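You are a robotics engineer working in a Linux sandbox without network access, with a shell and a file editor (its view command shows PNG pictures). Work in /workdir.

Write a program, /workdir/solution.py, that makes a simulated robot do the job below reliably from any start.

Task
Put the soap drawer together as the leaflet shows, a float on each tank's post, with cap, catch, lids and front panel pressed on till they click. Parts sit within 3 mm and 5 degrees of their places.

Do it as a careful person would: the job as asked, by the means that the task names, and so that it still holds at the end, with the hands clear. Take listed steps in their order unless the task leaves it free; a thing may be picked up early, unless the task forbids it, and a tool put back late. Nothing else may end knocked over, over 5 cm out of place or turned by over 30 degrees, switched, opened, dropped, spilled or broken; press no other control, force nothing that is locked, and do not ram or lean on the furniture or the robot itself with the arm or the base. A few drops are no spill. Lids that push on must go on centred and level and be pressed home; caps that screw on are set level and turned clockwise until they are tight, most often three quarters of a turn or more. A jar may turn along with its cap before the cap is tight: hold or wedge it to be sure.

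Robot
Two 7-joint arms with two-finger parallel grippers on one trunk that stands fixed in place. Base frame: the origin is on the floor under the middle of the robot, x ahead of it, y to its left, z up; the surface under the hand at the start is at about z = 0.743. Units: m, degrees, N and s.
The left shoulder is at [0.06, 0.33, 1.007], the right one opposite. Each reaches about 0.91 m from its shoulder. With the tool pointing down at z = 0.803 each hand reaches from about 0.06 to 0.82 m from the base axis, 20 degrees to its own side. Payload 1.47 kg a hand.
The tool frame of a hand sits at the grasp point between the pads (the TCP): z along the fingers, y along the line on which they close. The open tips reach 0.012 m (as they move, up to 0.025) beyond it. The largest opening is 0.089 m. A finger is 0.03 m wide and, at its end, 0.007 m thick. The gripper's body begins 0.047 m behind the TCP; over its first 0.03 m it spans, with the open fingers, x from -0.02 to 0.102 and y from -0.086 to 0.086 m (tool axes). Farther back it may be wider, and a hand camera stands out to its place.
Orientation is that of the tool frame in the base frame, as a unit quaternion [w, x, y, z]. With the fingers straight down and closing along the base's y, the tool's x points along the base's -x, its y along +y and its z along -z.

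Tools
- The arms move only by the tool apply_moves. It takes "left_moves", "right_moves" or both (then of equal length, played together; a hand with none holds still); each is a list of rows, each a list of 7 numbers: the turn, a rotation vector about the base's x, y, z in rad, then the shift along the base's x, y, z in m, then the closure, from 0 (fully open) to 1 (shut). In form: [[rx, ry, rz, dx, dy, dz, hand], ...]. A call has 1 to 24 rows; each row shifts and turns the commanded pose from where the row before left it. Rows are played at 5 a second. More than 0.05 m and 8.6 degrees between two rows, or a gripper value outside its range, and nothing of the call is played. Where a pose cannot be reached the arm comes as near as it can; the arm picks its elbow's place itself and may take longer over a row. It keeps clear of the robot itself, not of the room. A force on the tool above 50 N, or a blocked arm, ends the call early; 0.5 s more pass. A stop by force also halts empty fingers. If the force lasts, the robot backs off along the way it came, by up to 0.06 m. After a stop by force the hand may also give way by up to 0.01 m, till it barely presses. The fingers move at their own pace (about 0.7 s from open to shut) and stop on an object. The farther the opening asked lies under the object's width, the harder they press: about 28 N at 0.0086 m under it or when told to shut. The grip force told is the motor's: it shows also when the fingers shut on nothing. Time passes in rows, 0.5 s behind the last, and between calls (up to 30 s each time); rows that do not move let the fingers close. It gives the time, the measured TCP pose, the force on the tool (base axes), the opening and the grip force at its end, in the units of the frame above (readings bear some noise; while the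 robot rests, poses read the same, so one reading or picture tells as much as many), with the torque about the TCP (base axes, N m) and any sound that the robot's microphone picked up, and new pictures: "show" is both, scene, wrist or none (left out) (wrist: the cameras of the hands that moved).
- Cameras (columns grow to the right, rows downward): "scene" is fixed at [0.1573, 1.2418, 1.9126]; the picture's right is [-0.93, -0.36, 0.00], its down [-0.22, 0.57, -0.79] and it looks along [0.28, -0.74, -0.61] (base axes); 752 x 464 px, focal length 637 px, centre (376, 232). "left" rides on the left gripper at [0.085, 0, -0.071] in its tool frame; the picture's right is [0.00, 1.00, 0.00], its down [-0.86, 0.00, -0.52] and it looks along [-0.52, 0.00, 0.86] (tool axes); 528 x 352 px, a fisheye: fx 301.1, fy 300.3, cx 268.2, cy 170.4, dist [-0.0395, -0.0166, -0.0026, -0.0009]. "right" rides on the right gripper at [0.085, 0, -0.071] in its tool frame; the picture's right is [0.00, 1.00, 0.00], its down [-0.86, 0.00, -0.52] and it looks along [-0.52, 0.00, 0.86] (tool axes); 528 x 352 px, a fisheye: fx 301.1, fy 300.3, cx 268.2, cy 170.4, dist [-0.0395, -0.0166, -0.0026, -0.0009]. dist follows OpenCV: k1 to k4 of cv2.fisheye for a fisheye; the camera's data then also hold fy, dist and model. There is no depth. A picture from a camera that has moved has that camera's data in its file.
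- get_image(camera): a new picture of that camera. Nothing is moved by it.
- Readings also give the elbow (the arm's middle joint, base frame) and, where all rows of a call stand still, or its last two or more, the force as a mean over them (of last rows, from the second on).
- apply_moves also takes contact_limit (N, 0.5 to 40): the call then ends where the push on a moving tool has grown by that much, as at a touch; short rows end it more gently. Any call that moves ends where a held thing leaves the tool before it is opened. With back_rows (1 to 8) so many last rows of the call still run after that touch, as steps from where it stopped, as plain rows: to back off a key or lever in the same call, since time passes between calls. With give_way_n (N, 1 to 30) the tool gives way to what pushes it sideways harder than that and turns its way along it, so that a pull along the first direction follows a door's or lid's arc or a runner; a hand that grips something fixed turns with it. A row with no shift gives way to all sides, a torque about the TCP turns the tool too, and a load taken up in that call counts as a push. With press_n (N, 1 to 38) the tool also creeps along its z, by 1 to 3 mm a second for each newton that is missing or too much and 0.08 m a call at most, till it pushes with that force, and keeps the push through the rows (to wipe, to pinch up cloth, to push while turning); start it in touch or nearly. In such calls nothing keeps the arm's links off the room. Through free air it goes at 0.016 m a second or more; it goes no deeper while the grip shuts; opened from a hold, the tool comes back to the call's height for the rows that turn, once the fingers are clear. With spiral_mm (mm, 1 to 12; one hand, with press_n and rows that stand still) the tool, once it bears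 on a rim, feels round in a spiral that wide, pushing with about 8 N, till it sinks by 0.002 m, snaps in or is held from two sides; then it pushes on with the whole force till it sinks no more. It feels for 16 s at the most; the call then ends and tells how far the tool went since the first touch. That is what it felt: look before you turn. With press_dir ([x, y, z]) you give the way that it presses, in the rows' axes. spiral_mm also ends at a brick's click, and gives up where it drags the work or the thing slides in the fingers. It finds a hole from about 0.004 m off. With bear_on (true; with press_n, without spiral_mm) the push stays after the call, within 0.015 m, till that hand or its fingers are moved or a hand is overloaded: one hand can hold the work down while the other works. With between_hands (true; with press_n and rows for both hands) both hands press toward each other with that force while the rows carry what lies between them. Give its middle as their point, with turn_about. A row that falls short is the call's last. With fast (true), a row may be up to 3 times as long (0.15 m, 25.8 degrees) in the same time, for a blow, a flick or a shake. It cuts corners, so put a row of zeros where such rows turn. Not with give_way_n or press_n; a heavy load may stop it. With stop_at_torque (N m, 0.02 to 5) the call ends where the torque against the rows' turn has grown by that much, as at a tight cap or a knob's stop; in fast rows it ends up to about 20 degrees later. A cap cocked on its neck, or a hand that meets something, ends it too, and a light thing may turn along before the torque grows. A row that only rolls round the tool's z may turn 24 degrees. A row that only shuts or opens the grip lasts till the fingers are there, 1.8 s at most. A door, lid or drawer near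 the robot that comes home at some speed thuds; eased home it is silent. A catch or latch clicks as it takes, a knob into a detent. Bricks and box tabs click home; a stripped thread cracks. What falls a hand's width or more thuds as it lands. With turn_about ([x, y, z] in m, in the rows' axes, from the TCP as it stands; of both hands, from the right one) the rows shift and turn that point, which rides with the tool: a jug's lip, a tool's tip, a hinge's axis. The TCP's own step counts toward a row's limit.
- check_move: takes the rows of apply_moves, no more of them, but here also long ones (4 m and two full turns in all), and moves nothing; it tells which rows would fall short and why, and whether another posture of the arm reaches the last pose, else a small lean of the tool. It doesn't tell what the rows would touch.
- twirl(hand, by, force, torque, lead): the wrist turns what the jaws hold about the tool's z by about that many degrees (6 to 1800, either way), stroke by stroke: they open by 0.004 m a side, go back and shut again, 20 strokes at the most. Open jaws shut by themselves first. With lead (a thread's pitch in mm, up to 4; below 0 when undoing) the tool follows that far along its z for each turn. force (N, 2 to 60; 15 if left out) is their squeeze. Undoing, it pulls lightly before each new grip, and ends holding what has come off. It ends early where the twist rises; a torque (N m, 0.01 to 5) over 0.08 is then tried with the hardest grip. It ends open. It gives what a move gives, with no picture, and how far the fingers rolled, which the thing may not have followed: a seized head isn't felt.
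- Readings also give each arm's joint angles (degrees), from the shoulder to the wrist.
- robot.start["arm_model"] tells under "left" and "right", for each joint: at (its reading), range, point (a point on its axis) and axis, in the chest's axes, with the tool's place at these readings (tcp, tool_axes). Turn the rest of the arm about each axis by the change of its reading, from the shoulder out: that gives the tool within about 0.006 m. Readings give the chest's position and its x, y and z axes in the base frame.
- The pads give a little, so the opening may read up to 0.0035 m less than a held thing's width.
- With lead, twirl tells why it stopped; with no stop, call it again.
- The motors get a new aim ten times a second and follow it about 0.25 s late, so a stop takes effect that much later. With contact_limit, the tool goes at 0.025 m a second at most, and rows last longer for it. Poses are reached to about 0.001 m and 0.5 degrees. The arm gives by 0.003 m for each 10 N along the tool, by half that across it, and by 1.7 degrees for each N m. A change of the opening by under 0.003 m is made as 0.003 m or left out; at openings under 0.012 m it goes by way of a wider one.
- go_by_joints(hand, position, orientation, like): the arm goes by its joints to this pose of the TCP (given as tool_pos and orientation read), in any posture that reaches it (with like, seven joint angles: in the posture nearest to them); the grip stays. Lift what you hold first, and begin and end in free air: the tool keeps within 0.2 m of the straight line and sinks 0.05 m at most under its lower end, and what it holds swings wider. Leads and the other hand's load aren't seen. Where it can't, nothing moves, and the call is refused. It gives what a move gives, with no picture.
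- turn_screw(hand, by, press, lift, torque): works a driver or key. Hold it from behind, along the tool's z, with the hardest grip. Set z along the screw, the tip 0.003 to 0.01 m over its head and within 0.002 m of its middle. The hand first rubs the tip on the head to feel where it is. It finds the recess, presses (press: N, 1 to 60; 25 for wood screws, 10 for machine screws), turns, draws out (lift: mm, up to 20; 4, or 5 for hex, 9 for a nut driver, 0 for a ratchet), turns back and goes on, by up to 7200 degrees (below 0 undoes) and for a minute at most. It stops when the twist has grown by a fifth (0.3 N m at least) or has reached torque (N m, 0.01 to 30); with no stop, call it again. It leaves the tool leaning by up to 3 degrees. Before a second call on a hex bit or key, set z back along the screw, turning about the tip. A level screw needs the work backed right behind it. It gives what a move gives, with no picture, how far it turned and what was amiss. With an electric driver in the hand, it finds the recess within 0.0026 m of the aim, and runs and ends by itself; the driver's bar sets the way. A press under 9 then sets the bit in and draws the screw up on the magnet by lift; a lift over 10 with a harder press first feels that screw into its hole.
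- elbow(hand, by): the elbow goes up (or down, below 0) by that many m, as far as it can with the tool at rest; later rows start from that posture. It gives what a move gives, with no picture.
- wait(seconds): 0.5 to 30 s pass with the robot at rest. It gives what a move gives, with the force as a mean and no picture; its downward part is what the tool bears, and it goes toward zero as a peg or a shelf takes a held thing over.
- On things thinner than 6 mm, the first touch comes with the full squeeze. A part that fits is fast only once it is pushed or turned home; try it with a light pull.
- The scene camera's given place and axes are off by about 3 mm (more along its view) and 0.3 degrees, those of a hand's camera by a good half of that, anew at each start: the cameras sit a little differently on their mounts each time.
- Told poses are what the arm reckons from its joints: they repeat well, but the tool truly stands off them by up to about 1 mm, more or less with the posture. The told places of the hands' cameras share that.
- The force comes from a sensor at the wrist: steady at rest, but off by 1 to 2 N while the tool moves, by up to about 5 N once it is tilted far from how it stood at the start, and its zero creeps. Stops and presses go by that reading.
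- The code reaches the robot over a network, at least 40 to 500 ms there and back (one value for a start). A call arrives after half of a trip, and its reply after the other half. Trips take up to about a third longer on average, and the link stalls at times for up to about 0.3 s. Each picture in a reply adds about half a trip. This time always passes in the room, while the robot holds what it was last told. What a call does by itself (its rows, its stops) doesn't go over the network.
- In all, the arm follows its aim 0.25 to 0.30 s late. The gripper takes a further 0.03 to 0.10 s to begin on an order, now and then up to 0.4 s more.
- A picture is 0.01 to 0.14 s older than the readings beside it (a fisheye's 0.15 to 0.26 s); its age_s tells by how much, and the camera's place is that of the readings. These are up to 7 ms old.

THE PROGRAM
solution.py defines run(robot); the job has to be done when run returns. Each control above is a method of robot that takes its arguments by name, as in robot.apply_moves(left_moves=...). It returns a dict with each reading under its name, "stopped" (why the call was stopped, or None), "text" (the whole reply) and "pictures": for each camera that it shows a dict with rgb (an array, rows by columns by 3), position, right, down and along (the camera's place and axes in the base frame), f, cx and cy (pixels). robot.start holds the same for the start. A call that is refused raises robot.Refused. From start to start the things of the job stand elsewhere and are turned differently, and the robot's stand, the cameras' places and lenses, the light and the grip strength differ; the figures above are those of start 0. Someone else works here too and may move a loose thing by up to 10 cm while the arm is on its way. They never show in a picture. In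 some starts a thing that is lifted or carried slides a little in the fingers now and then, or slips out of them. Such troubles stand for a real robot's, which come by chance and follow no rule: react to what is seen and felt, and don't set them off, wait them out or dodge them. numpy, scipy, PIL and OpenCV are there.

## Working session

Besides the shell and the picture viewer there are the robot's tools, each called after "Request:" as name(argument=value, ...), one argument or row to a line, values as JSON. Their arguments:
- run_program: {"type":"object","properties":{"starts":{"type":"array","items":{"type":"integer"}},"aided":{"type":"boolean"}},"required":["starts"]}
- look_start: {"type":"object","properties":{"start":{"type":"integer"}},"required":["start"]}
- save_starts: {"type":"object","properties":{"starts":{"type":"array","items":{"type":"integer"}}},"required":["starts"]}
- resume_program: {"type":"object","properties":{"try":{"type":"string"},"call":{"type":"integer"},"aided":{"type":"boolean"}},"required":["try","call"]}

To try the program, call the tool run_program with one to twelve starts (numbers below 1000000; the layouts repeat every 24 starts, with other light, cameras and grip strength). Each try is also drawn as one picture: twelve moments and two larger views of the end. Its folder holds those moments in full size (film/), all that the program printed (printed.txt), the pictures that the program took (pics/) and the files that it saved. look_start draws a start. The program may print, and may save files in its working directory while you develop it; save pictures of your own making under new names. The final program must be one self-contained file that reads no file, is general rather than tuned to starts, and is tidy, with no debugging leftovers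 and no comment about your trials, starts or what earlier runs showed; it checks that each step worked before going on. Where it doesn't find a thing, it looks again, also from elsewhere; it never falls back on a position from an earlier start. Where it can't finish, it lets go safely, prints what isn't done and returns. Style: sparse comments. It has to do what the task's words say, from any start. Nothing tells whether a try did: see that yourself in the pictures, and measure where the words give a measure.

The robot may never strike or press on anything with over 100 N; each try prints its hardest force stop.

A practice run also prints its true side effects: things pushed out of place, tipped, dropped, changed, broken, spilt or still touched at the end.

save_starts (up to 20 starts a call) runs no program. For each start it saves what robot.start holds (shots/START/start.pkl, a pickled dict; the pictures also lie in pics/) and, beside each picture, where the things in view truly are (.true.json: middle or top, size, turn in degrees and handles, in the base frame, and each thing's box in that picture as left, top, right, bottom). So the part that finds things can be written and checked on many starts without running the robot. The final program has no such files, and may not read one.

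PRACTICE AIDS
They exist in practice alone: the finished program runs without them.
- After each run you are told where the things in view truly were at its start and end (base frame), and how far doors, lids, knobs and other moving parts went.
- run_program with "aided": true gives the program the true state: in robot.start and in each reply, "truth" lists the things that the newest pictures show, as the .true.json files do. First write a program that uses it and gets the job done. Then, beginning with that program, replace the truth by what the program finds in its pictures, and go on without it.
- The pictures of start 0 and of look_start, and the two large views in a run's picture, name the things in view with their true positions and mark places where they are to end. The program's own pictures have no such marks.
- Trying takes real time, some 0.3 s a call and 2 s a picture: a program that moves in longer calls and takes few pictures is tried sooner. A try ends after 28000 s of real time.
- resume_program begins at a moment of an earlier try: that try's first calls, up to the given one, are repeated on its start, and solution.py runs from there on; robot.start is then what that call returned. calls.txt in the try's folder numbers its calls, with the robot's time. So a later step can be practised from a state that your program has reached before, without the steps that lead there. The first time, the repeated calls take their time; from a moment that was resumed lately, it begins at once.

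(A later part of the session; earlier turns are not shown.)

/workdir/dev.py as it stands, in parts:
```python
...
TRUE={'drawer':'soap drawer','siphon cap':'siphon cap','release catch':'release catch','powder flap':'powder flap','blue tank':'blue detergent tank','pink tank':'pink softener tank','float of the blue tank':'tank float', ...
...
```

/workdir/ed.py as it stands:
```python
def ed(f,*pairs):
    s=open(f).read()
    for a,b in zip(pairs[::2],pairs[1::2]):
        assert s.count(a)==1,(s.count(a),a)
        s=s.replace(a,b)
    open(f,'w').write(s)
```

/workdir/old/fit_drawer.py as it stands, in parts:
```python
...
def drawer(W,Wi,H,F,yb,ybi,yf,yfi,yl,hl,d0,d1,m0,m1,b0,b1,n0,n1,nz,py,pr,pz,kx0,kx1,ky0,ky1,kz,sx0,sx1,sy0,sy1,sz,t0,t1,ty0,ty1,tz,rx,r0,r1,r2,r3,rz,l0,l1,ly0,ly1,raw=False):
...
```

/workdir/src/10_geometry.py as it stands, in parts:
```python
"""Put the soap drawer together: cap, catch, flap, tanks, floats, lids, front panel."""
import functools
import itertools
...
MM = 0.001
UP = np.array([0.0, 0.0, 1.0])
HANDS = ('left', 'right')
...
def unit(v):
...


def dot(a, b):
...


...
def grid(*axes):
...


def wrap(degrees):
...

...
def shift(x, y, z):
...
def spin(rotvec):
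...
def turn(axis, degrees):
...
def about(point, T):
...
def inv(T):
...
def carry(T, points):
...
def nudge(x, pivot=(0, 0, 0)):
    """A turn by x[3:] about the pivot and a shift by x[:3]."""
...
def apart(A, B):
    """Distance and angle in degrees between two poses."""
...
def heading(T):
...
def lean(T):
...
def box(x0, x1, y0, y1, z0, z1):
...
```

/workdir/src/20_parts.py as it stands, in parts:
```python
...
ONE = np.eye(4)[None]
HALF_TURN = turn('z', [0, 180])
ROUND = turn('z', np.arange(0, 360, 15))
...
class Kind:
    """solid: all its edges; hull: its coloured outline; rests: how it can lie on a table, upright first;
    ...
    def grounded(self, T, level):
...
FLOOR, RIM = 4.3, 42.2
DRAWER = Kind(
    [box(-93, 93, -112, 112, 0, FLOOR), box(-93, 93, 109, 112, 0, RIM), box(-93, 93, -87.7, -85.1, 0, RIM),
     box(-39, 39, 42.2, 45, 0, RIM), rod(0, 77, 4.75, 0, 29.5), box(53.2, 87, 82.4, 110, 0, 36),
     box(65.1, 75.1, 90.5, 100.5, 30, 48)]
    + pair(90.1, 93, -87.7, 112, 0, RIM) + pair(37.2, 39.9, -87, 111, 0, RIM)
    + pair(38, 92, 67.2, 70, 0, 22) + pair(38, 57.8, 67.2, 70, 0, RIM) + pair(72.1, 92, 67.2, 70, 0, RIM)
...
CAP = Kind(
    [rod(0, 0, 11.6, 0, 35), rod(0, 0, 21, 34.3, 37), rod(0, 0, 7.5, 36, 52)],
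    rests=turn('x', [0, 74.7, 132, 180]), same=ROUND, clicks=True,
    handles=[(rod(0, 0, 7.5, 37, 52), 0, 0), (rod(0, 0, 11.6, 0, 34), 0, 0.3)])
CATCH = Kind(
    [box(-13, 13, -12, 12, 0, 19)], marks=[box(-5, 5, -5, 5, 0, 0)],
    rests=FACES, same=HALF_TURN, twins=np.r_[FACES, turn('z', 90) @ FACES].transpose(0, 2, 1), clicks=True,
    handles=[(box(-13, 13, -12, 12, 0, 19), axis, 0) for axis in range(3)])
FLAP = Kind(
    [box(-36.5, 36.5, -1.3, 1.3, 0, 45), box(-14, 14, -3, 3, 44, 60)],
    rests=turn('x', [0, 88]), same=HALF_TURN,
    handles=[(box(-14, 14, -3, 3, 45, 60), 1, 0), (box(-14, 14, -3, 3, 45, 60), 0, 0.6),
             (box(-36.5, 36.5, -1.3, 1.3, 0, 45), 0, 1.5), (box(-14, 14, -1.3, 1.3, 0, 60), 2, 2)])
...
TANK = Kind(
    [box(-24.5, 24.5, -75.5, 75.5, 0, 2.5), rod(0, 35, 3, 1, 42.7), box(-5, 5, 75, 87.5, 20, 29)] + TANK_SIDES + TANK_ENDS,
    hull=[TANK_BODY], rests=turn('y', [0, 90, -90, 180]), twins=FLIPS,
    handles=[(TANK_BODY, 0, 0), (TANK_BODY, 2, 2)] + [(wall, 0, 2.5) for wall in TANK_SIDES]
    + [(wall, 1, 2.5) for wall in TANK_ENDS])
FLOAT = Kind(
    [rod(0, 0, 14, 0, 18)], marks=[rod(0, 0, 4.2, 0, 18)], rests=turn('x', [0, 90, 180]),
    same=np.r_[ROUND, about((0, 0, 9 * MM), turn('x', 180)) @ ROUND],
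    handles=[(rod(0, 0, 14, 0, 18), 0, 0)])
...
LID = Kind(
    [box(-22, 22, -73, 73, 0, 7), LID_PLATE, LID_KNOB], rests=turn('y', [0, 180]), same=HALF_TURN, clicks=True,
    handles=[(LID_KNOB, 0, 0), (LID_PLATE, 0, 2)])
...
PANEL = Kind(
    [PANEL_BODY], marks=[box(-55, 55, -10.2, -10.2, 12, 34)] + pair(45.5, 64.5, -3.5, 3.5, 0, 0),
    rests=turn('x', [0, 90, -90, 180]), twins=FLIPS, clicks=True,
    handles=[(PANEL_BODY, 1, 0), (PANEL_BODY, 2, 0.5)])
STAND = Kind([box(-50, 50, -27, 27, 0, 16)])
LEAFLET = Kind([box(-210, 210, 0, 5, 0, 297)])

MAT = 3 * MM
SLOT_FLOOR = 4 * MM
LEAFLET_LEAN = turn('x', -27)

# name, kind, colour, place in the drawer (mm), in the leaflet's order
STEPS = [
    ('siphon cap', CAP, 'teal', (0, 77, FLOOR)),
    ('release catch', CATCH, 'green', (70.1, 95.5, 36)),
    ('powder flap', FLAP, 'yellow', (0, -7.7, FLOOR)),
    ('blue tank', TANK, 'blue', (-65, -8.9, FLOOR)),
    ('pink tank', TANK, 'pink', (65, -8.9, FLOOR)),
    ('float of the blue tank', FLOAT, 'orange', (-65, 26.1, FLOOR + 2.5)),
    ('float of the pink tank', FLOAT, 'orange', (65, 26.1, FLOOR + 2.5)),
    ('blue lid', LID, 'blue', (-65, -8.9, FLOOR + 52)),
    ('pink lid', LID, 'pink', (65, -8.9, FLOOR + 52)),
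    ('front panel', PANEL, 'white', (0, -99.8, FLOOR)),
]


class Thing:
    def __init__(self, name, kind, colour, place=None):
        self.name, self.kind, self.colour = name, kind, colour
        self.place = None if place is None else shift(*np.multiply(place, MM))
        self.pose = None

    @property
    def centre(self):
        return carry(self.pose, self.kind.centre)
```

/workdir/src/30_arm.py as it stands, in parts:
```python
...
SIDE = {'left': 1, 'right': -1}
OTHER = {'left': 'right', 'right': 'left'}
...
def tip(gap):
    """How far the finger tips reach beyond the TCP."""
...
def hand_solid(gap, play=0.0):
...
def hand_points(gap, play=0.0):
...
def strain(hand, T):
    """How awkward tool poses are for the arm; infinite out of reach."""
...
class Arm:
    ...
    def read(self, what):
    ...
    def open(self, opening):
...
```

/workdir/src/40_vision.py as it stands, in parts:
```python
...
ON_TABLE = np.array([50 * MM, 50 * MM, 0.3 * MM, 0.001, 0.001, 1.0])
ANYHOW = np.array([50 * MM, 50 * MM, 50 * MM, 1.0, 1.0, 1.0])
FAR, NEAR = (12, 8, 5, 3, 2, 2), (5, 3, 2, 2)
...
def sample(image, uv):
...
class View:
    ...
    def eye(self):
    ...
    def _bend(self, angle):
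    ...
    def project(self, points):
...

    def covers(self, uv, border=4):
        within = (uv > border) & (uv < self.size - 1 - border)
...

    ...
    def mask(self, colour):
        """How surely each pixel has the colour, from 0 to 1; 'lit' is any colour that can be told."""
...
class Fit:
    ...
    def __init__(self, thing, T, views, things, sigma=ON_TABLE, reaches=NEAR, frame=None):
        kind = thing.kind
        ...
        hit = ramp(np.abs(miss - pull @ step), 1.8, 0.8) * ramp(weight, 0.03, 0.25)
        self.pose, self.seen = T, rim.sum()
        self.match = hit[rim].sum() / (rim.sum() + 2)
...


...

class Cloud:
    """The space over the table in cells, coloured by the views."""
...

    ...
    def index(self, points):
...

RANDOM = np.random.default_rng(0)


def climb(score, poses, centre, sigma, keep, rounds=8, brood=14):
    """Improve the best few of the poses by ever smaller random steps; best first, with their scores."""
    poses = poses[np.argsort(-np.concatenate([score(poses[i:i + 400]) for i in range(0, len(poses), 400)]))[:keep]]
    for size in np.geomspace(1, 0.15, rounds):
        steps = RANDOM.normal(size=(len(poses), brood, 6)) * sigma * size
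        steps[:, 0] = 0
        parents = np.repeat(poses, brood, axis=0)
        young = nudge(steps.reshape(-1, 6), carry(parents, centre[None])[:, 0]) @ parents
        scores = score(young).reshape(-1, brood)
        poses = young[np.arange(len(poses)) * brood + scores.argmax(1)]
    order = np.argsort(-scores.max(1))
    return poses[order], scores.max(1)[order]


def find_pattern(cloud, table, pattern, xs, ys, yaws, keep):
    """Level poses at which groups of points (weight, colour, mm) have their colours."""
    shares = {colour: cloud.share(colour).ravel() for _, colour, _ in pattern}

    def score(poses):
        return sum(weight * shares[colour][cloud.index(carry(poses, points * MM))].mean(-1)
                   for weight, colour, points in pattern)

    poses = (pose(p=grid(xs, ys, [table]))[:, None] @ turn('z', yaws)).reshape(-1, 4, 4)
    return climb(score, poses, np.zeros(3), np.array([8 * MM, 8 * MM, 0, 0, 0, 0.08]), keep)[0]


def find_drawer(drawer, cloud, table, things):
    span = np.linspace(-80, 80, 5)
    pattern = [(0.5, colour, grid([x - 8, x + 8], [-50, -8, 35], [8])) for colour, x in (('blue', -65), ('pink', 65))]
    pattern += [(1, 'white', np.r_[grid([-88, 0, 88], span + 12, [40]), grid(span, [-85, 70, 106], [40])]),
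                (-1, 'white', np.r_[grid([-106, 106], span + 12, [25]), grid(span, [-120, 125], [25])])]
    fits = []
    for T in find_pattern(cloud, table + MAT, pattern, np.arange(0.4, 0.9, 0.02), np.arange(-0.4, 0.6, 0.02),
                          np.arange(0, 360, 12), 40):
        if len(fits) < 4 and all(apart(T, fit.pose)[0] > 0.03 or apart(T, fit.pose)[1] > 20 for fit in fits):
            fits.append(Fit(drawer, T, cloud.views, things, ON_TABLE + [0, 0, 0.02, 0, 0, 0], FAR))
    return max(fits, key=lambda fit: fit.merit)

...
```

View /workdir/v/m.png

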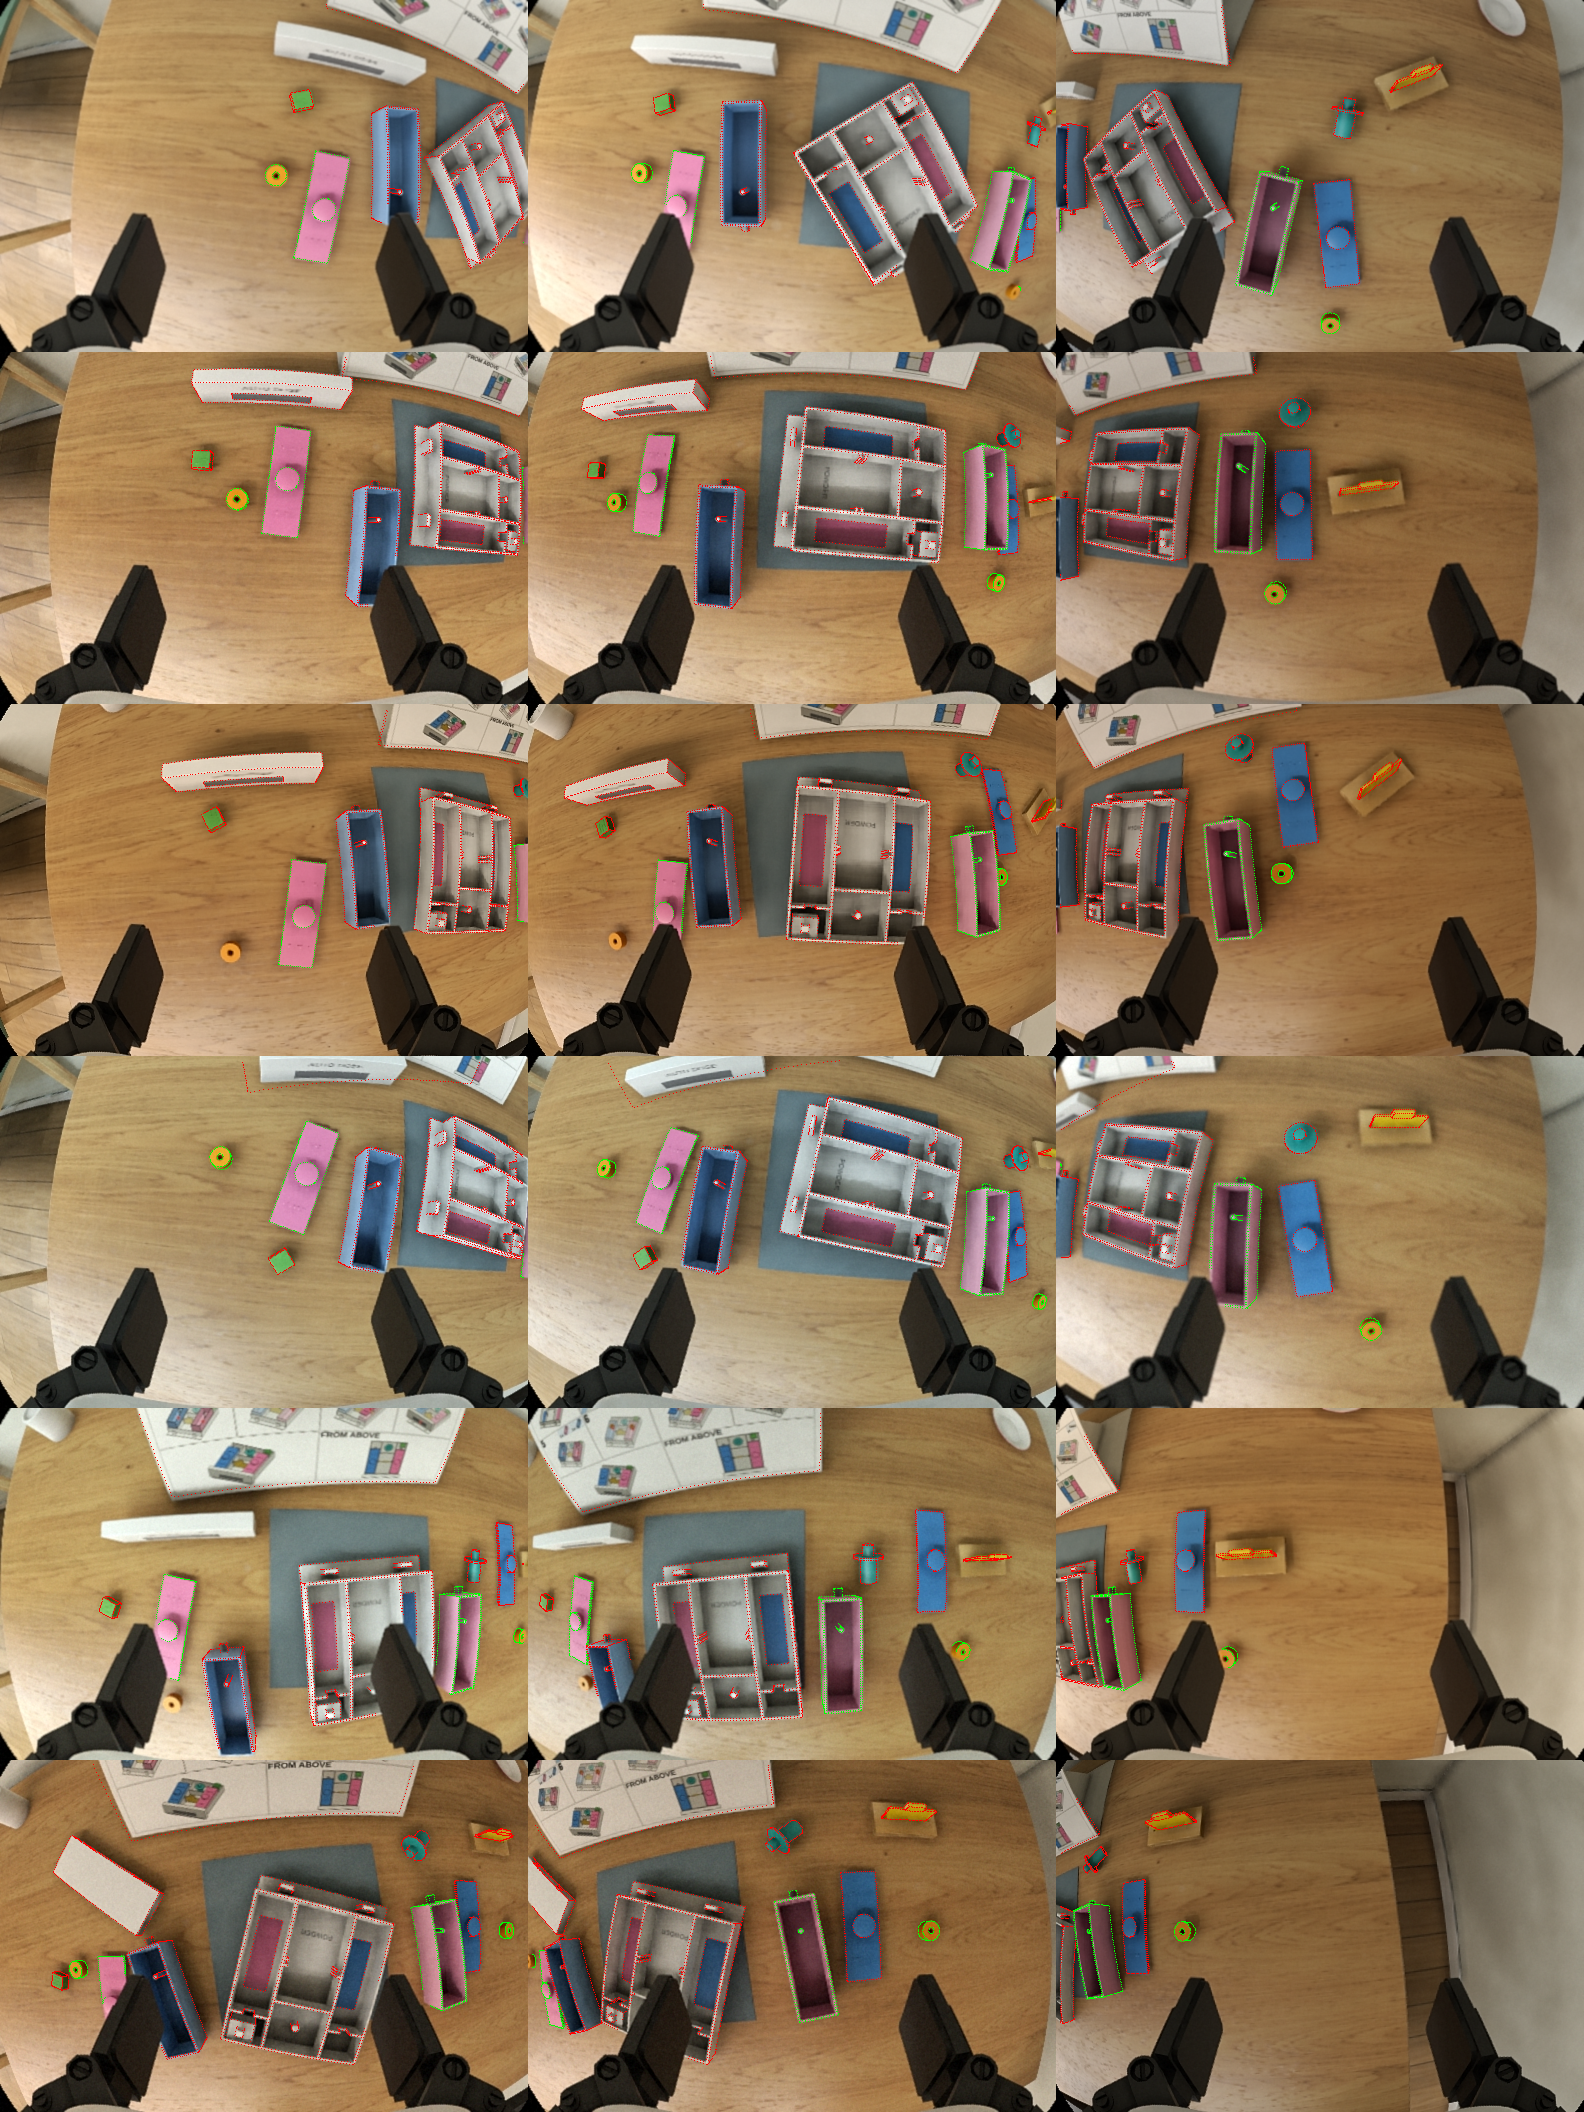

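```bash
cd /workdir && python3 - <<'EOF'
from ed import ed
s=open('src/40_vision.py').read()
a=s.index("class Cloud:")
s=s[:a]+'''RANDOM = np.random.default_rng(0)


def climb(score, poses, centre, sigma, keep, rounds=8, brood=14):
    """Improve the best few of the poses by ever smaller random steps; best first, with their scores."""
    poses = poses[np.argsort(-np.concatenate([score(poses[i:i + 400]) for i in range(0, len(poses), 400)]))[:keep]]
    for size in np.geomspace(1, 0.15, rounds):
        steps = RANDOM.normal(size=(len(poses), brood, 6)) * sigma * size
        steps[:, 0] = 0
        parents = np.repeat(poses, brood, axis=0)
        young = nudge(steps.reshape(-1, 6), carry(parents, centre[None])[:, 0]) @ parents
        scores = score(young).reshape(-1, brood)
        poses = young[np.arange(len(poses)) * brood + scores.argmax(1)]
    order = np.argsort(-scores.max(1))
    return poses[order], scores.max(1)[order]


def find_pattern(views, pattern, places, yaws, keep):
    """Level poses at which groups of points (weight, colour, mm) show their colours."""
    def score(poses):
        total = 0
        for weight, colour, points in pattern:
            pixels = [(view, view.project(carry(poses, points * MM))) for view in views]
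            shown, lit = (sum(sample(view.mask(name), uv) for view, uv in pixels) for name in (colour, 'lit'))
            total = total + weight * (shown / (lit + 0.3)).mean(1)
        return total

    poses = (pose(p=places)[:, None] @ turn('z', yaws)).reshape(-1, 4, 4)
    return climb(score, poses, np.zeros(3), np.array([8 * MM, 8 * MM, 0, 0, 0, 0.08]), keep)[0]


def find_drawer(drawer, views, table, things, sigma):
    span = np.linspace(-80, 80, 4)
    pattern = [(0.5, colour, grid([x - 8, x + 8], [-45, 30], [15])) for colour, x in (('blue', -65), ('pink', 65))]
    pattern += [(1, 'white', np.r_[grid([-88, 0, 88], span + 12, [40]), grid(span, [-85, 106], [40])]),
                (-1, 'white', np.r_[grid([-106, 106], span + 12, [25]), grid(span, [-120, 125], [25])])]
    places = grid(np.arange(0.42, 0.86, 0.022), np.arange(-0.35, 0.5, 0.022), [table + MAT])
    tried = []
    for T in find_pattern(views, pattern, places, np.arange(0, 360, 15), 60):
        if len(tried) < 6 and all(apart(T, other)[0] > 0.02 or apart(T, other)[1] > 15 for other in tried):
            tried.append(T)
    return max((Fit(drawer, T, views, things, sigma, FAR) for T in tried), key=lambda fit: fit.merit)


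def find_leaflet(views, table, drawer):
    span, heights = np.linspace(-200, 200, 9), [12, 50, 100, 160]
    pattern = [(1, 'white', carry(LEAFLET_LEAN, grid(span, [0], heights))), (-0.6, 'white', grid(span, [-14], [0])),
               (-0.4, 'white', carry(LEAFLET_LEAN, grid([-225, 225], [0], heights[:3])))]
    places = grid(np.arange(0.08, 0.42, 0.018), np.arange(-0.3, 0.3, 0.025), [0]) + [*drawer.centre[:2], table]
    return find_pattern(views, pattern, places, np.arange(-126, -53, 6), 10)[0] @ LEAFLET_LEAN


class Shadow:
    """Rays of the views round a seed point, weighted by whether they show a thing's colour."""

    def __init__(self, thing, views, seed, others):
        radius, self.hull, rows = 1.35 * thing.kind.radius + 12 * MM, thing.kind.hull, []
        for view in views:
            ahead = unit(seed - view.eye)
            across = unit(np.cross(ahead, view.pose[:3, 1]))
            sheet = grid(*[np.linspace(-radius, radius, 61)] * 2) @ [across, np.cross(ahead, across)] + seed
            uv, rays = view.project(sheet), unit(sheet - view.eye)
            colour = sample(view.mask(thing.colour), uv)
            alike = np.isfinite(view.depth(rays, [other for other in others if other.colour == thing.colour]))
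            weight = (colour * (2 - 0.95 * alike) - sample(view.mask('lit'), uv)) * view.covers(uv)
            chance = cv2.GaussianBlur(np.maximum(weight, 0).reshape(61, 61), (0, 0), 2).ravel()
            chance = np.minimum(chance + 0.04, 0.5) * (np.abs(weight) > 0.02) * min(1, 3 / len(views))
            pick = np.diff(np.cumsum(chance).astype(int), prepend=0) > 0
            rays = rays[pick]
            rows.append((0 * rays + view.eye, rays, weight[pick] / chance[pick], view.depth(rays, others)))
        self.eyes, self.rays, self.weight, self.blocked = map(np.concatenate, zip(*rows))

    def __call__(self, poses):
        depth = self.hull.depth(carry(inv(poses), self.eyes), self.rays @ poses[:, :3, :3])
        return (depth < self.blocked + 3 * MM) @ self.weight


def seeds(thing, views, others, heights):
    """Points behind patches of the thing's colour that no other thing accounts for, likeliest first."""
    found = []
    for view in views:
        patches = (view.mask(thing.colour) > 0.5).astype(np.uint8)
        for other in others:
            uv = view.project(carry(other.pose, other.kind.hull.points))
            if other.colour == thing.colour and view.covers(uv).any():
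                cv2.fillConvexPoly(patches, cv2.convexHull(uv.round().astype(np.int32)), 0)
        patches = cv2.morphologyEx(patches, cv2.MORPH_OPEN, np.ones((3, 3)), iterations=1 + (thing.kind.radius > 0.06))
        _, _, stats, middles = cv2.connectedComponentsWithStats(patches)
        for area, uv in zip(stats[1:, cv2.CC_STAT_AREA], middles[1:]):
            ray = view.ray(uv)
            lengths = (heights - view.eye[2]) / min(ray[2], -0.1)
            size = area * (lengths[0] / view.picture['f'] / thing.kind.radius) ** 2
            if 0.06 < size < 6:
                line = view.eye + lengths[:, None] * ray
                votes = sum(sample(other.mask(thing.colour), other.project(line)) for other in views)
                point = np.median(line[votes > votes.max() - 0.3], axis=0)
                found.append((abs(np.log(size)) - 0.3 * votes.max(), point))
    chosen = []
    for _, point in sorted(found, key=lambda seed: seed[0]):
        if 0.15 < point[0] < 1.05 and all(np.linalg.norm(point - other) > 0.3 * thing.kind.radius for other in chosen):
            chosen.append(point)
    return chosen[:8]


def resting(kind, T):
    return ON_TABLE + [0, 0, 0, 0.04, 0.04, 0] if kind is FLAP and lean(T) < 20 else ON_TABLE


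def fits_at(thing, views, seed, others, table, anyhow):
    """Fits of a part near the seed: at rest on the table, or lying anyhow."""
    kind, score = thing.kind, Shadow(thing, views, seed, others)
    wander, found = 0.15 * kind.radius + 2 * MM, []
    if anyhow:
        places = seed + RANDOM.normal(size=(2000, 3)) * wander * 0.7
        poses = pose(Rotation.random(len(places), RANDOM).as_matrix(), places) @ shift(*-kind.centre)
        found += list(zip(*climb(score, poses, kind.centre, np.array([wander] * 3 + [0.5] * 3) / 2, 12, 18)))[:6]
    else:
        for k, rest in enumerate(kind.rests):
            places = seed + RANDOM.normal(size=(400, 3)) * wander
            places[:, 2] = table + (SLOT_FLOOR if kind is FLAP and k == 0 else 0)
            poses = pose(p=places) @ turn('z', RANDOM.uniform(0, 360, len(places))) @ rest
            found += list(zip(*climb(score, poses, kind.centre, np.array([wander, wander, 0, 0, 0, 0.5]) / 2, 5)))[:1]
    top = max(value for _, value in found)
    return [Fit(thing, T, views, others, ANYHOW if anyhow else resting(kind, T), FAR[1:])
            for T, value in found if value > max(0.7 * top, 10)]


def overlaps(thing, T, others):
    """Whether a pose would put the thing deep into another one."""
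    points = np.r_[thing.kind.solid.points, [thing.kind.centre]]
    return any((other.kind.solid.distance(carry(inv(other.pose) @ T, points)) < -3 * MM).any()
               for other in others if other.kind is not STAND)


def find_part(thing, views, others, table):
    """The best fit of a part anywhere in the views, or None."""
    fits = []
    for anyhow, heights in ((False, np.arange(8, 40, 3)), (True, np.arange(8, 100, 3))):
        for seed in seeds(thing, views, others, table + heights * MM)[:3 if anyhow else None]:
            fits += [fit for fit in fits_at(thing, views, seed, others, table, anyhow)
                     if fit.match > 0.6 and fit.seen > 15 and not overlaps(thing, fit.pose, others)]
            if any(fit.match > 0.82 for fit in fits):
                return max(fits, key=lambda fit: fit.merit)
    return max(fits, key=lambda fit: fit.merit * (0.85 if fit.sigma is ANYHOW else 1), default=None)
'''
open('src/40_vision.py','w').write(s)
ed('src/40_vision.py',
'''    def covers(self, uv, border=4):''','''    def ray(self, uv):
        p, angles = self.picture, np.linspace(0, 1.35, 100)
        flat = (uv - [p['cx'], p['cy']]) / [p['f'], p['fy']]
        angle = np.interp(np.linalg.norm(flat), self._bend(angles), angles)
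        return self.pose[:3, :3] @ np.r_[unit(flat) * np.sin(angle), np.cos(angle)]

    def covers(self, uv, border=4):''',
"self.pose, self.seen = T, rim.sum()","self.pose, self.sigma, self.seen = T, sigma, rim.sum()")
s=open('src/20_parts.py').read()
a=s.index("STAND = Kind")
s=s[:a]+'''STAND = Kind([box(-50, 50, -27, 27, 0, 16)])
LEAFLET = Kind([box(-210, 210, 0, 5, z, z + 27) for z in range(0, 297, 27)])

MAT = 3 * MM
SLOT_FLOOR = 4 * MM
LEAFLET_LEAN = turn('x', -27)

# In the leaflet's order: name, kind, colour, what it goes on, its place there and the length of its way in (mm).
STEPS = [
    ('siphon cap', CAP, 'teal', 'drawer', (0, 77, FLOOR), 25),
    ('release catch', CATCH, 'green', 'drawer', (70.1, 95.5, 36), 12),
    ('powder flap', FLAP, 'yellow', 'drawer', (0, -7.7, FLOOR), 38),
    ('blue tank', TANK, 'blue', 'drawer', (-65, -8.9, FLOOR), 38),
    ('pink tank', TANK, 'pink', 'drawer', (65, -8.9, FLOOR), 38),
    ('float of the blue tank', FLOAT, 'orange', 'blue tank', (0, 35, 2.5), 40),
    ('float of the pink tank', FLOAT, 'orange', 'pink tank', (0, 35, 2.5), 40),
    ('blue lid', LID, 'blue', 'blue tank', (0, 0, 52), 6),
    ('pink lid', LID, 'pink', 'pink tank', (0, 0, 52), 6),
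    ('front panel', PANEL, 'white', 'drawer', (0, -99.8, FLOOR), 30),
]


class Thing:
    def __init__(self, name, kind, colour, base=None, place=(0, 0, 0), way_in=0):
        self.name, self.kind, self.colour, self.base = name, kind, colour, base
        self.place, self.way_in = shift(*np.multiply(place, MM)), way_in * MM
        self.pose, self.sigma = None, ON_TABLE
        self.sure = self.mounted = self.done = False

    @property
    def centre(self):
        return carry(self.pose, self.kind.centre)

    @property
    def seat(self):
        return self.base.pose @ self.place
'''
open('src/20_parts.py','w').write(s)
EOF
cat > src/50_plan.py <<'EOF'


# ---------------------------------------------------------------- planning grasps

PLAY = 3 * MM


class Relief:
    """Heights over the table in 1 mm cells, widened sideways by each of MARGINS."""
    CORNER, SHAPE = np.array([0.15, -0.85]), (1050, 1850)
    MARGINS = (1, 4, 9, 18)

    def __init__(self, things, table):
        self.table, ring = table, turn('z', np.arange(0, 360, 20))[:, :2, 0]
        shapes = {False: grid(*[(-1, 1)] * 3), True: np.c_[np.r_[ring, ring], np.repeat((-1, 1), len(ring))]}
        pieces = [carry(thing.pose, solid.mid[k] + solid.half[k] * shapes[solid.round[k]])
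                  for thing in things for solid in [thing.kind.solid] for k in range(solid.count)]
        height = np.full(self.SHAPE, table, np.float32)
        for corners in sorted(pieces, key=lambda corners: corners[:, 2].max()):
            outline = cv2.convexHull(((corners[:, :2] - self.CORNER)[:, ::-1] / MM).round().astype(np.int32))
            cv2.fillConvexPoly(height, outline, corners[:, 2].max())
        self.levels = [cv2.dilate(height, cv2.getStructuringElement(cv2.MORPH_ELLIPSE if m < 12 else cv2.MORPH_RECT,
                                                                    (2 * m + 1,) * 2)) for m in self.MARGINS]

    def sunk(self, poses, points, margin, levels):
        """For each of the levels, how far each pose must rise for its points to be clear by the margin."""
        x, y, z = np.moveaxis(poses[:, :3].astype(np.float32) @ np.c_[points, np.ones(len(points))].T.astype(np.float32), 1, 0)
        i, j = (np.clip((v - float(c)) / MM + 0.5, 0, n - 1).astype(np.int32) for v, c, n in zip((x, y), self.CORNER, self.SHAPE))
        cells, z = i * self.SHAPE[1] + j, z - np.float32(margin)
        return np.array([(self.levels[k].take(cells) - z).max(1) for k in levels])

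    def room(self, tools, width, play=PLAY):
        """How many of the three narrow margins the hand keeps in each pose."""
        points = hand_points(width, play)
        margin = 1.5 * MM + 0.06 * (tip(width) - points[:, 2])
        return np.concatenate([(self.sunk(part, points, margin, range(3)) < 0).sum(0)
                               for part in np.array_split(tools, len(tools) // 1000 + 1)])

    def free_spots(self, radius, drawer):
        bare = cv2.distanceTransform((self.levels[0] < self.table + MM).astype(np.uint8), cv2.DIST_L2, 5) * MM
        spots = grid(np.arange(0.36, 0.72, 0.01), drawer.centre[1] + np.arange(-0.5, 0.5, 0.01))
        room = np.minimum(bare[tuple(((spots - self.CORNER) / MM).astype(int).T)],
                          np.abs(spots - drawer.centre[:2]).max(1) - 0.13)
        lack = 30 * np.maximum(radius + 0.04 - room, 0)
        return np.array([[*spots[(np.linalg.norm(spots - [0.5, y], axis=1) + lack).argmin()], self.table]
                         for y in (-0.25, 0, 0.25)])


class Grips:
    """Ways to hold a kind of thing: tool poses in its frame, with width, middle of the contact and cost."""

    def __init__(self, kind):
        self.kind = kind
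        found = [self._on_handle(*handle) for handle in kind.handles]
        self.tools, self.width, self.contact, self.round, self.cost = map(np.concatenate, zip(*found))

    def _on_handle(self, piece, axis, unwelcome):
        lo, hi = np.array(piece[0]) * MM, np.array(piece[1]) * MM
        middle, y, width = (lo + hi) / 2, np.eye(3)[axis], round(hi[axis] - lo[axis], 4)
        half = (hi - lo) / 2 * (UP if piece[2] else 1 - y)
        face = grid(*[np.linspace(-h, h, int(min(2 * h / MM, 40)) + 1) for h in half])
        found = []
        for angle in np.arange(0, 360, 7.5):
            z = spin(y * np.radians(angle))[:3, :3] @ np.roll(y, 1)
            x = np.cross(y, z)
            across, along = face @ x, face @ z
            aside = max(across.max() - 12 * MM, 10 * MM)
            tips = grid(np.linspace(-aside, aside, 9 if aside > 0.03 else 5),
                        along.min() + np.array([8, 10, 12, 14, 17, 21, 26, 32, 40, 48, 56, 64, 72, 82]) * MM)
            tips = tips[tips[:, 1] < max(along.max() + 5 * MM, along.min() + 9 * MM)]
            under = (np.abs(across - tips[:, :1]) < 14.5 * MM) & (np.abs(tips[:, 1:] - 18 * MM - along) < 17.7 * MM)
            share = under / np.maximum(under.sum(1, keepdims=True), 1)
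            contact = share @ face
            spread = np.sqrt(np.abs(share @ dot(face, face) - dot(contact, contact))) + 1e-9
            cost = (unwelcome + ((2 * MM + 0.06 * self.kind.radius) / spread) ** 2
                    + ((contact @ x - tips[:, 0]) / 0.016) ** 2 + (np.linalg.norm(middle + contact - self.kind.centre, axis=1) / 0.08) ** 2)
            tools = pose(np.c_[x, y, z], middle + (tips - [0, tip(width)]) @ [x, z])
            good = spread > 2.2 * MM
            inside = hand_solid(width + 2 * MM).distance(carry(inv(tools[good]), self.kind.solid.points)).min(1) < 0.8 * MM
            good[good] = ~inside
            found.append((tools[good], middle + contact[good], cost[good]))
        tools, contact, cost = map(np.concatenate, zip(*found))
        turns = ROUND[:12] if piece[2] and len(self.kind.same) <= 2 else ONE
        tools = (turns[:, None, None] @ tools @ HALF_TURN[:, None]).reshape(-1, 4, 4)
        contact = np.repeat(carry(turns, contact), 2, axis=0).reshape(-1, 3)
        return tools, np.full(len(tools), width), contact, np.full(len(tools), piece[2]), np.tile(cost, 2 * len(turns))

    def __getitem__(self, index):
        some = copy.copy(self)
        for name in ('tools', 'width', 'contact', 'round', 'cost'):
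            setattr(some, name, getattr(self, name)[index])
        return some

    def rate(self, poses, relief, play=PLAY):
        """Costs by pose, hand and grip of holding the thing in these poses."""
        tools = poses[:, None] @ self.tools
        tilt = 180 - lean(tools)
        cost = np.full((len(poses), len(HANDS), len(self.tools)), np.inf)
        for k, hand in enumerate(HANDS):
            cost[:, k][tilt < 62] = strain(hand, tools[tilt < 62])
        extra = (tilt / 40) ** 2 + (tools[..., 2, 1] / 0.5) ** 2
        for width in np.unique(self.width):
            open_ = np.isfinite(cost.min(1)) & (self.width == width)
            extra[open_] += np.array([np.inf, 0.9, 0.3, 0])[relief.room(tools[open_], width, play)]
        return cost + extra[:, None]


grips_for = functools.cache(Grips)


class Choices:
    """Poses of a thing with their costs by pose, hand and grip."""

    def __init__(self, poses, cost):
        self.poses, self.cost, self.best = poses, cost, cost.min(0)

    def __add__(self, other):
        return Choices(np.r_[self.poses, other.poses], np.r_[self.cost, other.cost])

    def pose(self, hand, grip):
        return self.poses[self.cost[:, hand, grip].argmin()]


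def pick_choices(thing, grips, relief):
    poses = thing.pose @ thing.kind.same
    choices = Choices(poses, grips.rate(poses, relief))
    if thing.kind is PANEL and abs(thing.pose[2, 2]) > 0.98:
        # Out of an upright hand's reach, the closing fingers tip the standing panel into line with them.
        angles = np.array([-32, -24, -16, -8, 8, 16, 24, 32])
        poses = np.array([PANEL.grounded(thing.pose @ about(PANEL.centre, tipped), relief.table) for tipped in turn('x', angles)])
        cost = grips.rate(poses, relief, 22 * MM) + (0.3 + np.abs(angles) / 20)[:, None, None]
        choices += Choices(poses, np.where(grips.width < 0.03, cost, np.inf))
    return choices


def seat_choices(thing, seat, grips, relief):
    heights = np.array([4, 14, 24, 32] if thing.kind is FLOAT else [0]) * MM
    poses = (seat @ pose(p=heights[:, None] * UP)[:, None] @ thing.kind.same).reshape(-1, 4, 4)
    cost = grips.rate(poses, relief) + np.repeat(heights / 0.04, len(thing.kind.same))[:, None, None]
    if thing.kind.clicks:
        cost += ((180 - lean(grips.tools)) / 40) ** 2 + (np.linalg.norm(grips.contact[:, :2], axis=1) / 0.025) ** 2
    return Choices(poses, cost)


def table_choices(thing, grips, relief, drawer, onward):
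    """Poses to set the thing down in for a better grip, with the cost of going on from there."""
    kind = thing.kind
    turned = (turn('z', np.arange(0, 360, 30))[:, None] @ kind.rests[:2]).reshape(-1, 4, 4)
    poses = (pose(p=relief.free_spots(kind.radius, drawer))[:, None] @ turned).reshape(-1, 4, 4)
    cost = grips.rate(poses, relief)
    alike = np.array([((apart(T @ kind.same[:, None], poses)[0] < MM) & (apart(T @ kind.same[:, None], poses)[1] < 5)).any(0)
                      for T in poses])
    for _ in range(2):
        later = np.where(alike, (cost + grips.cost + onward).min((1, 2)), np.inf).min(1)
        choices = Choices(poses, cost + (later + 1.5 + (lean(poses) > 5))[:, None, None])
        onward = np.minimum(onward, choices.best)
    return choices


def hand_over(kind, grips, before, after, table):
    """The best way to pass the thing from one hand to the other:
    cost, giving hand, both grips, the turn between the hands' views of the thing, and its pose in the air."""
    best = (np.inf,)
    meetings = (pose(p=grid([0.45, 0.55], [0], [table + 0.2]))[:, None, None] @ turn('z', [-25, 0, 25])[:, None]
                @ turn('y', [-60, -30, 0, 20])).reshape(-1, 4, 4)
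    for giver, hand in enumerate(HANDS):
        costs = before[giver] + grips.cost, after[1 - giver] + grips.cost
        if not np.isfinite(costs[0].min() + costs[1].min()):
            continue
        a, b = (RANDOM.choice(len(c), 2500, p=odds / odds.sum()) for c in costs for odds in [np.exp(c.min() - c)])
        turns = kind.same[RANDOM.integers(len(kind.same), size=len(a))]
        between = inv(grips.tools[a]) @ turns @ grips.tools[b]
        total = costs[0][a] + costs[1][b] + 2 * np.maximum(between[:, 2, 2] + 0.3, 0)
        for k in np.argsort(np.where(between[:, 2, 2] < 0.2, total, np.inf))[:(between[:, 2, 2] < 0.2).sum()]:
            if total[k] >= best[0]:
                break
            giving = hand_solid(grips.width[a[k]], 6 * MM)
            if giving.distance(carry(between[k], hand_points(grips.width[b[k]], 8 * MM))).min() < 3 * MM:
                continue
            first, second = grips.tools[a[k]], turns[k] @ grips.tools[b[k]]
            y, z = unit(second[:3, 2] - first[:3, 2]) * SIDE[hand], -unit(first[:3, 2] + second[:3, 2] + 1e-6 * first[:3, 0])
            airs = meetings @ inv(pose(np.c_[np.cross(y, z), y, z], (first[:3, 3] + second[:3, 3]) / 2))
            cost = total[k] + strain(hand, airs @ first) + strain(OTHER[hand], airs @ second)
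            if cost.min() < best[0]:
                best = cost.min(), giver, a[k], b[k], turns[k], airs[cost.argmin()]
    return best


class Plan:
    """The cheapest way on for a thing: to its seat or first to the table, by one hand or through both.
    With held = (hand, grip), it is in that hand already."""

    def __init__(self, thing, relief, drawer, held=None, shunned=()):
        grips = grips_for(thing.kind)
        self._choose(thing, grips, relief, drawer, held, shunned, False)
        if self.cost > 7:
            some = RANDOM.permutation(len(grips.cost))[:1500]
            self._choose(thing, grips[some], relief, drawer, held, shunned, True)

    cost = np.inf

    def _choose(self, thing, grips, relief, drawer, held, shunned, roundabout):
        if held:
            grips = grips[np.arange(len(grips.cost) if roundabout else 1)]
            for name in ('tools', 'width', 'contact', 'round', 'cost'):
                getattr(grips, name)[0] = getattr(held[1], name)
            cost = np.full((1, len(HANDS), len(grips.cost)), np.inf)
            cost[0, HANDS.index(held[0]), 0] = 0
            picks = Choices(thing.pose[None], cost)
        else:
            picks = pick_choices(thing, grips, relief)
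            for tool in shunned:
                distance, angle = apart(picks.poses[:, None] @ grips.tools, tool)
                picks = Choices(picks.poses, picks.cost + 2.0 * ((distance < 0.01) & (angle < 20))[:, None])
        goals = seats = seat_choices(thing, thing.seat, grips, relief)
        if roundabout:
            goals += table_choices(thing, grips, relief, drawer, seats.best)
        total = picks.best + grips.cost + goals.best
        hand, grip = np.unravel_index(total.argmin(), total.shape)
        options = [(total.min(), hand, grip, grip, None, None)]
        if roundabout:
            options.append(hand_over(thing.kind, grips, picks.best, goals.best + 2.5, relief.table))
        best = min(options, key=lambda option: option[0])
        if best[0] < self.cost:
            self.cost, hand, grip, last_grip, self.turn, self.air = best
            last_hand = hand if self.air is None else 1 - hand
            self.hand, self.grip, self.last_grip = HANDS[hand], grips[grip], grips[last_grip]
            self.stance = inv(thing.pose) @ picks.pose(hand, grip)
            self.goal = goals.pose(last_hand, last_grip)
            self.seats = goals.best[last_hand, last_grip] == seats.best[last_hand, last_grip]
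EOF
sed -i 's/^import functools/import copy\nimport functools/' src/10_geometry.py
cat > t_plan.py <<'EOF'
from dev import *
import layouts
def world(n):
    th=layouts.things(n); table=th['soap drawer']['foot_top_z'][0]-MAT
    named={'drawer':Thing('drawer',DRAWER,'white')}
    for name,kind,colour,base,place,way in STEPS: named[name]=Thing(name,kind,colour,named[base],place,way)
    fl=sorted([u for k,u in th.items() if k.startswith('tank float')],key=lambda u:-u['centre'][1])
    if abs(wrap(th['soap drawer']['yaw']+90))>90: fl=fl[::-1]
    for t in named.values():
        u=fl.pop(0) if t.kind is FLOAT else th[TRUE[t.name]]
        T=shift(*u['centre'])@turn('z',u['yaw'])@turn('x',u['tilt'])@shift(*-t.kind.solid.centre)
        t.pose=t.kind.grounded(T,table+(MAT if t.kind is DRAWER else SLOT_FLOOR if t.kind is FLAP else 0))
    st=named['stand']=Thing('stand',STAND,'wood'); f=named['powder flap'].pose; st.pose=shift(f[0,3],f[1,3],table)@turn('z',heading(f))
    return named,table
if __name__=='__main__':
  for k in (CAP,CATCH,FLAP,TANK,FLOAT,LID,PANEL): t0=time.time(); print(len(grips_for(k).cost),round(grips_for(k).cost.min(),1),round(time.time()-t0,1),end='; ')
  print()
  for n in eval(sys.argv[1]):
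    named,table=world(n); out=[]; t0=time.time()
    for step in STEPS:
        t=named[step[0]]; relief=Relief([o for o in named.values() if o is not t],table); p=Plan(t,relief,named['drawer'])
        out.append('NONE' if p.cost==np.inf else f"{p.cost:.1f}{p.hand[0]}{'' if p.air is None else 'H'}{'' if p.seats else 'T'} {180-lean(t.pose@p.stance@p.grip.tools):.0f}/{180-lean(p.goal@p.last_grip.tools):.0f} w{p.grip.width*1000:.0f}"); t.pose=t.seat
    print(n,'|'.join(o.ljust(15) for o in out),round(time.time()-t0))
EOF
python3 t_plan.py "range(24)"
```

```text
1602 0.5 0.1; 11200 0.1 0.2; 10012 0.3 0.3; 23898 0.3 2.5; 1920 0.4 0.0; 10348 2.3 0.2; 11228 0.4 0.6; 
0 4.2r 30/45 w15 |1.8l 22/23 w24 |0.4r 8/8 w6    |0.7l 0/0 w49   |0.7r 0/0 w49   |1.3l 0/0 w28   |1.9r 8/8 w28   |2.8r 0/0 w31   |3.0l 15/15 w31 |2.3l 18/8 w20   5
1 3.6r 37/38 w15 |2.7lT 0/0 w24  |0.4r 3/0 w6    |0.7l 0/0 w49   |0.7r 0/0 w49   |1.3l 0/0 w28   |1.3r 0/0 w28   |2.9r 8/8 w31   |2.9l 8/8 w31   |1.5l 11/8 w20   4
2 1.5r 15/15 w15 |0.6l 8/8 w24   |0.4r 8/8 w6    |4.3l 15/15 w2  |0.7r 0/0 w49   |2.3r 15/15 w28 |1.3l 0/0 w28   |3.5r 22/22 w31 |2.8l 0/0 w31   |2.3l 18/8 w20   4
3 1.6r 15/15 w15 |1.7l 15/15 w26 |0.4r 3/0 w6    |1.6l 8/8 w49   |0.7r 0/0 w49   |1.3l 0/0 w28   |1.3r 0/0 w28   |3.0r 15/15 w31 |2.8l 0/0 w31   |1.5l 11/8 w20   4
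4 1.2r 0/0 w15   |3.8l 30/30 w26 |0.6r 15/15 w6  |0.7l 0/0 w49   |0.7r 0/0 w49   |1.3l 0/0 w28   |1.3r 0/0 w28   |2.8r 0/0 w31   |3.0l 15/15 w31 |0.7l 8/8 w20    5
5 5.1rH 0/22 w23 |0.7l 8/8 w26   |1.0r 23/22 w6  |0.7l 0/0 w49   |0.7l 0/0 w49   |1.3l 0/0 w28   |1.7l 7/8 w28   |2.8l 0/0 w31   |2.8l 0/0 w31   |1.5l 11/8 w20   5
6 4.0r 39/38 w15 |2.1l 15/15 w26 |0.4r 3/0 w6    |0.7l 0/0 w49   |0.7r 0/0 w49   |1.3l 0/0 w28   |1.3r 0/0 w28   |2.8r 0/0 w31   |2.8l 0/0 w31   |0.7l 8/8 w20    5
7 1.9r 22/22 w15 |0.5l 0/0 w24   |0.4r 8/8 w6    |1.1l 8/8 w49   |1.0r 8/8 w49   |1.3r 0/0 w28   |1.3l 0/0 w28   |3.0r 0/0 w31   |2.8l 0/0 w31   |10.3lT 11/8 w20 5
8 3.1r 30/30 w15 |1.1l 15/15 w26 |0.6r 15/15 w6  |0.7l 0/0 w49   |0.7r 0/0 w49   |1.5l 0/0 w28   |2.1r 7/8 w28   |3.7r 15/15 w31 |2.8l 0/0 w31   |0.7l 8/8 w20    4
9 1.4r 0/0 w15   |0.6l 8/7 w24   |1.3r 15/15 w6  |4.7l 22/22 w2  |0.7r 0/0 w49   |2.3r 15/15 w28 |1.3l 0/0 w28   |3.6r 22/22 w31 |2.8l 0/0 w31   |4.6l 33/7 w20   4
10 1.9r 22/22 w15 |0.5l 0/0 w26   |0.4r 8/8 w6    |0.7l 0/0 w49   |0.7l 0/0 w49   |1.3r 0/0 w28   |1.3l 0/0 w28   |2.8r 0/0 w31   |2.8l 0/0 w31   |0.7l 8/8 w20    4
11 1.5r 15/15 w15 |2.6lT 0/0 w24  |0.4r 8/8 w6    |0.7l 0/0 w49   |0.7r 0/0 w49   |2.0l 7/8 w28   |1.4r 0/0 w28   |3.0r 15/15 w31 |3.3l 15/15 w31 |2.8l 18/8 w20   4
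12 2.0r 22/22 w15 |1.0l 8/8 w26   |2.2r 18/15 w28 |0.7l 0/0 w49   |0.7l 0/0 w49   |1.3l 0/0 w28   |1.8r 7/8 w28   |3.3l 15/15 w31 |2.8l 0/0 w31   |0.7l 8/8 w20    4
13 1.9r 22/22 w15 |0.9l 15/15 w24 |0.4r 3/0 w6    |0.7l 0/0 w49   |0.9r 8/8 w49   |1.4l 0/0 w28   |5.0r 22/22 w28 |2.8r 0/0 w31   |3.0l 15/15 w31 |0.8l 0/0 w20    4
14 1.9r 22/22 w15 |2.9l 30/30 w26 |2.6r 18/15 w28 |0.7l 0/0 w49   |0.7r 0/0 w49   |1.5l 0/0 w28   |1.6r 0/0 w28   |3.1r 15/15 w31 |2.9l 8/8 w31   |6.0lH 0/0 w70   4
15 1.5r 15/15 w15 |1.2l 15/15 w26 |0.4r 3/0 w6    |0.7l 0/0 w49   |0.7r 0/0 w49   |1.3l 0/0 w28   |1.6r 0/0 w28   |3.0r 15/15 w31 |2.8l 0/0 w31   |1.3l 15/15 w20  4
16 5.7l 39/45 w15 |0.5l 0/0 w24   |0.6r 8/8 w6    |1.1l 8/8 w49   |0.9l 8/8 w49   |1.3r 0/0 w28   |1.5l 0/0 w28   |2.8r 0/0 w31   |2.8l 0/0 w31   |0.7l 8/8 w20    5
17 1.5r 15/15 w15 |1.7l 15/15 w26 |0.4r 3/0 w6    |0.7l 0/0 w49   |0.7r 0/0 w49   |1.4l 0/0 w28   |1.3r 0/0 w28   |2.8r 0/0 w31   |2.8l 0/0 w31   |1.3l 8/8 w20    4
18 5.7r 30/45 w15 |1.8l 22/23 w26 |1.7r 30/30 w6  |0.7l 0/0 w49   |0.7r 0/0 w49   |1.5l 0/0 w28   |1.6r 0/0 w28   |3.3r 15/15 w31 |2.8l 0/0 w31   |0.7l 8/8 w20    4
19 2.7r 30/30 w15 |1.0l 15/15 w26 |0.8r 15/15 w6  |0.7l 0/0 w49   |0.7r 0/0 w49   |1.3l 0/0 w28   |2.0r 7/8 w28   |4.2r 30/30 w31 |2.8l 0/0 w31   |1.0l 8/8 w20    4
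20 3.8r 37/38 w15 |0.5l 0/0 w24   |0.4r 3/0 w6    |0.9l 8/8 w49   |0.7l 0/0 w49   |1.3r 0/0 w28   |1.3l 0/0 w28   |2.8r 0/0 w31   |2.8l 0/0 w31   |5.4l 32/22 w20  4
21 6.9r 33/45 w15 |0.6l 8/8 w26   |4.1rT 18/15 w28|0.7l 0/0 w49   |0.7l 0/0 w49   |1.4l 0/0 w28   |1.3l 0/0 w28   |3.3l 15/15 w31 |2.8l 0/0 w31   |0.7l 8/8 w20    4
22 5.6r 23/52 w15 |0.9l 15/15 w24 |0.4r 3/0 w6    |0.7l 0/0 w49   |0.7r 0/0 w49   |1.6l 0/0 w28   |1.3r 0/0 w28   |2.8r 0/0 w31   |2.8l 0/0 w31   |0.7l 8/8 w20    4
23 5.4lH 17/22 w23|0.5l 0/0 w24   |4.5rT 26/22 w73|4.0l 0/0 w2    |0.9l 0/0 w49   |1.9r 7/8 w28   |1.3l 0/0 w28   |2.8l 0/0 w31   |2.8l 0/0 w31   |7.2lHT 8/15 w70 5
```

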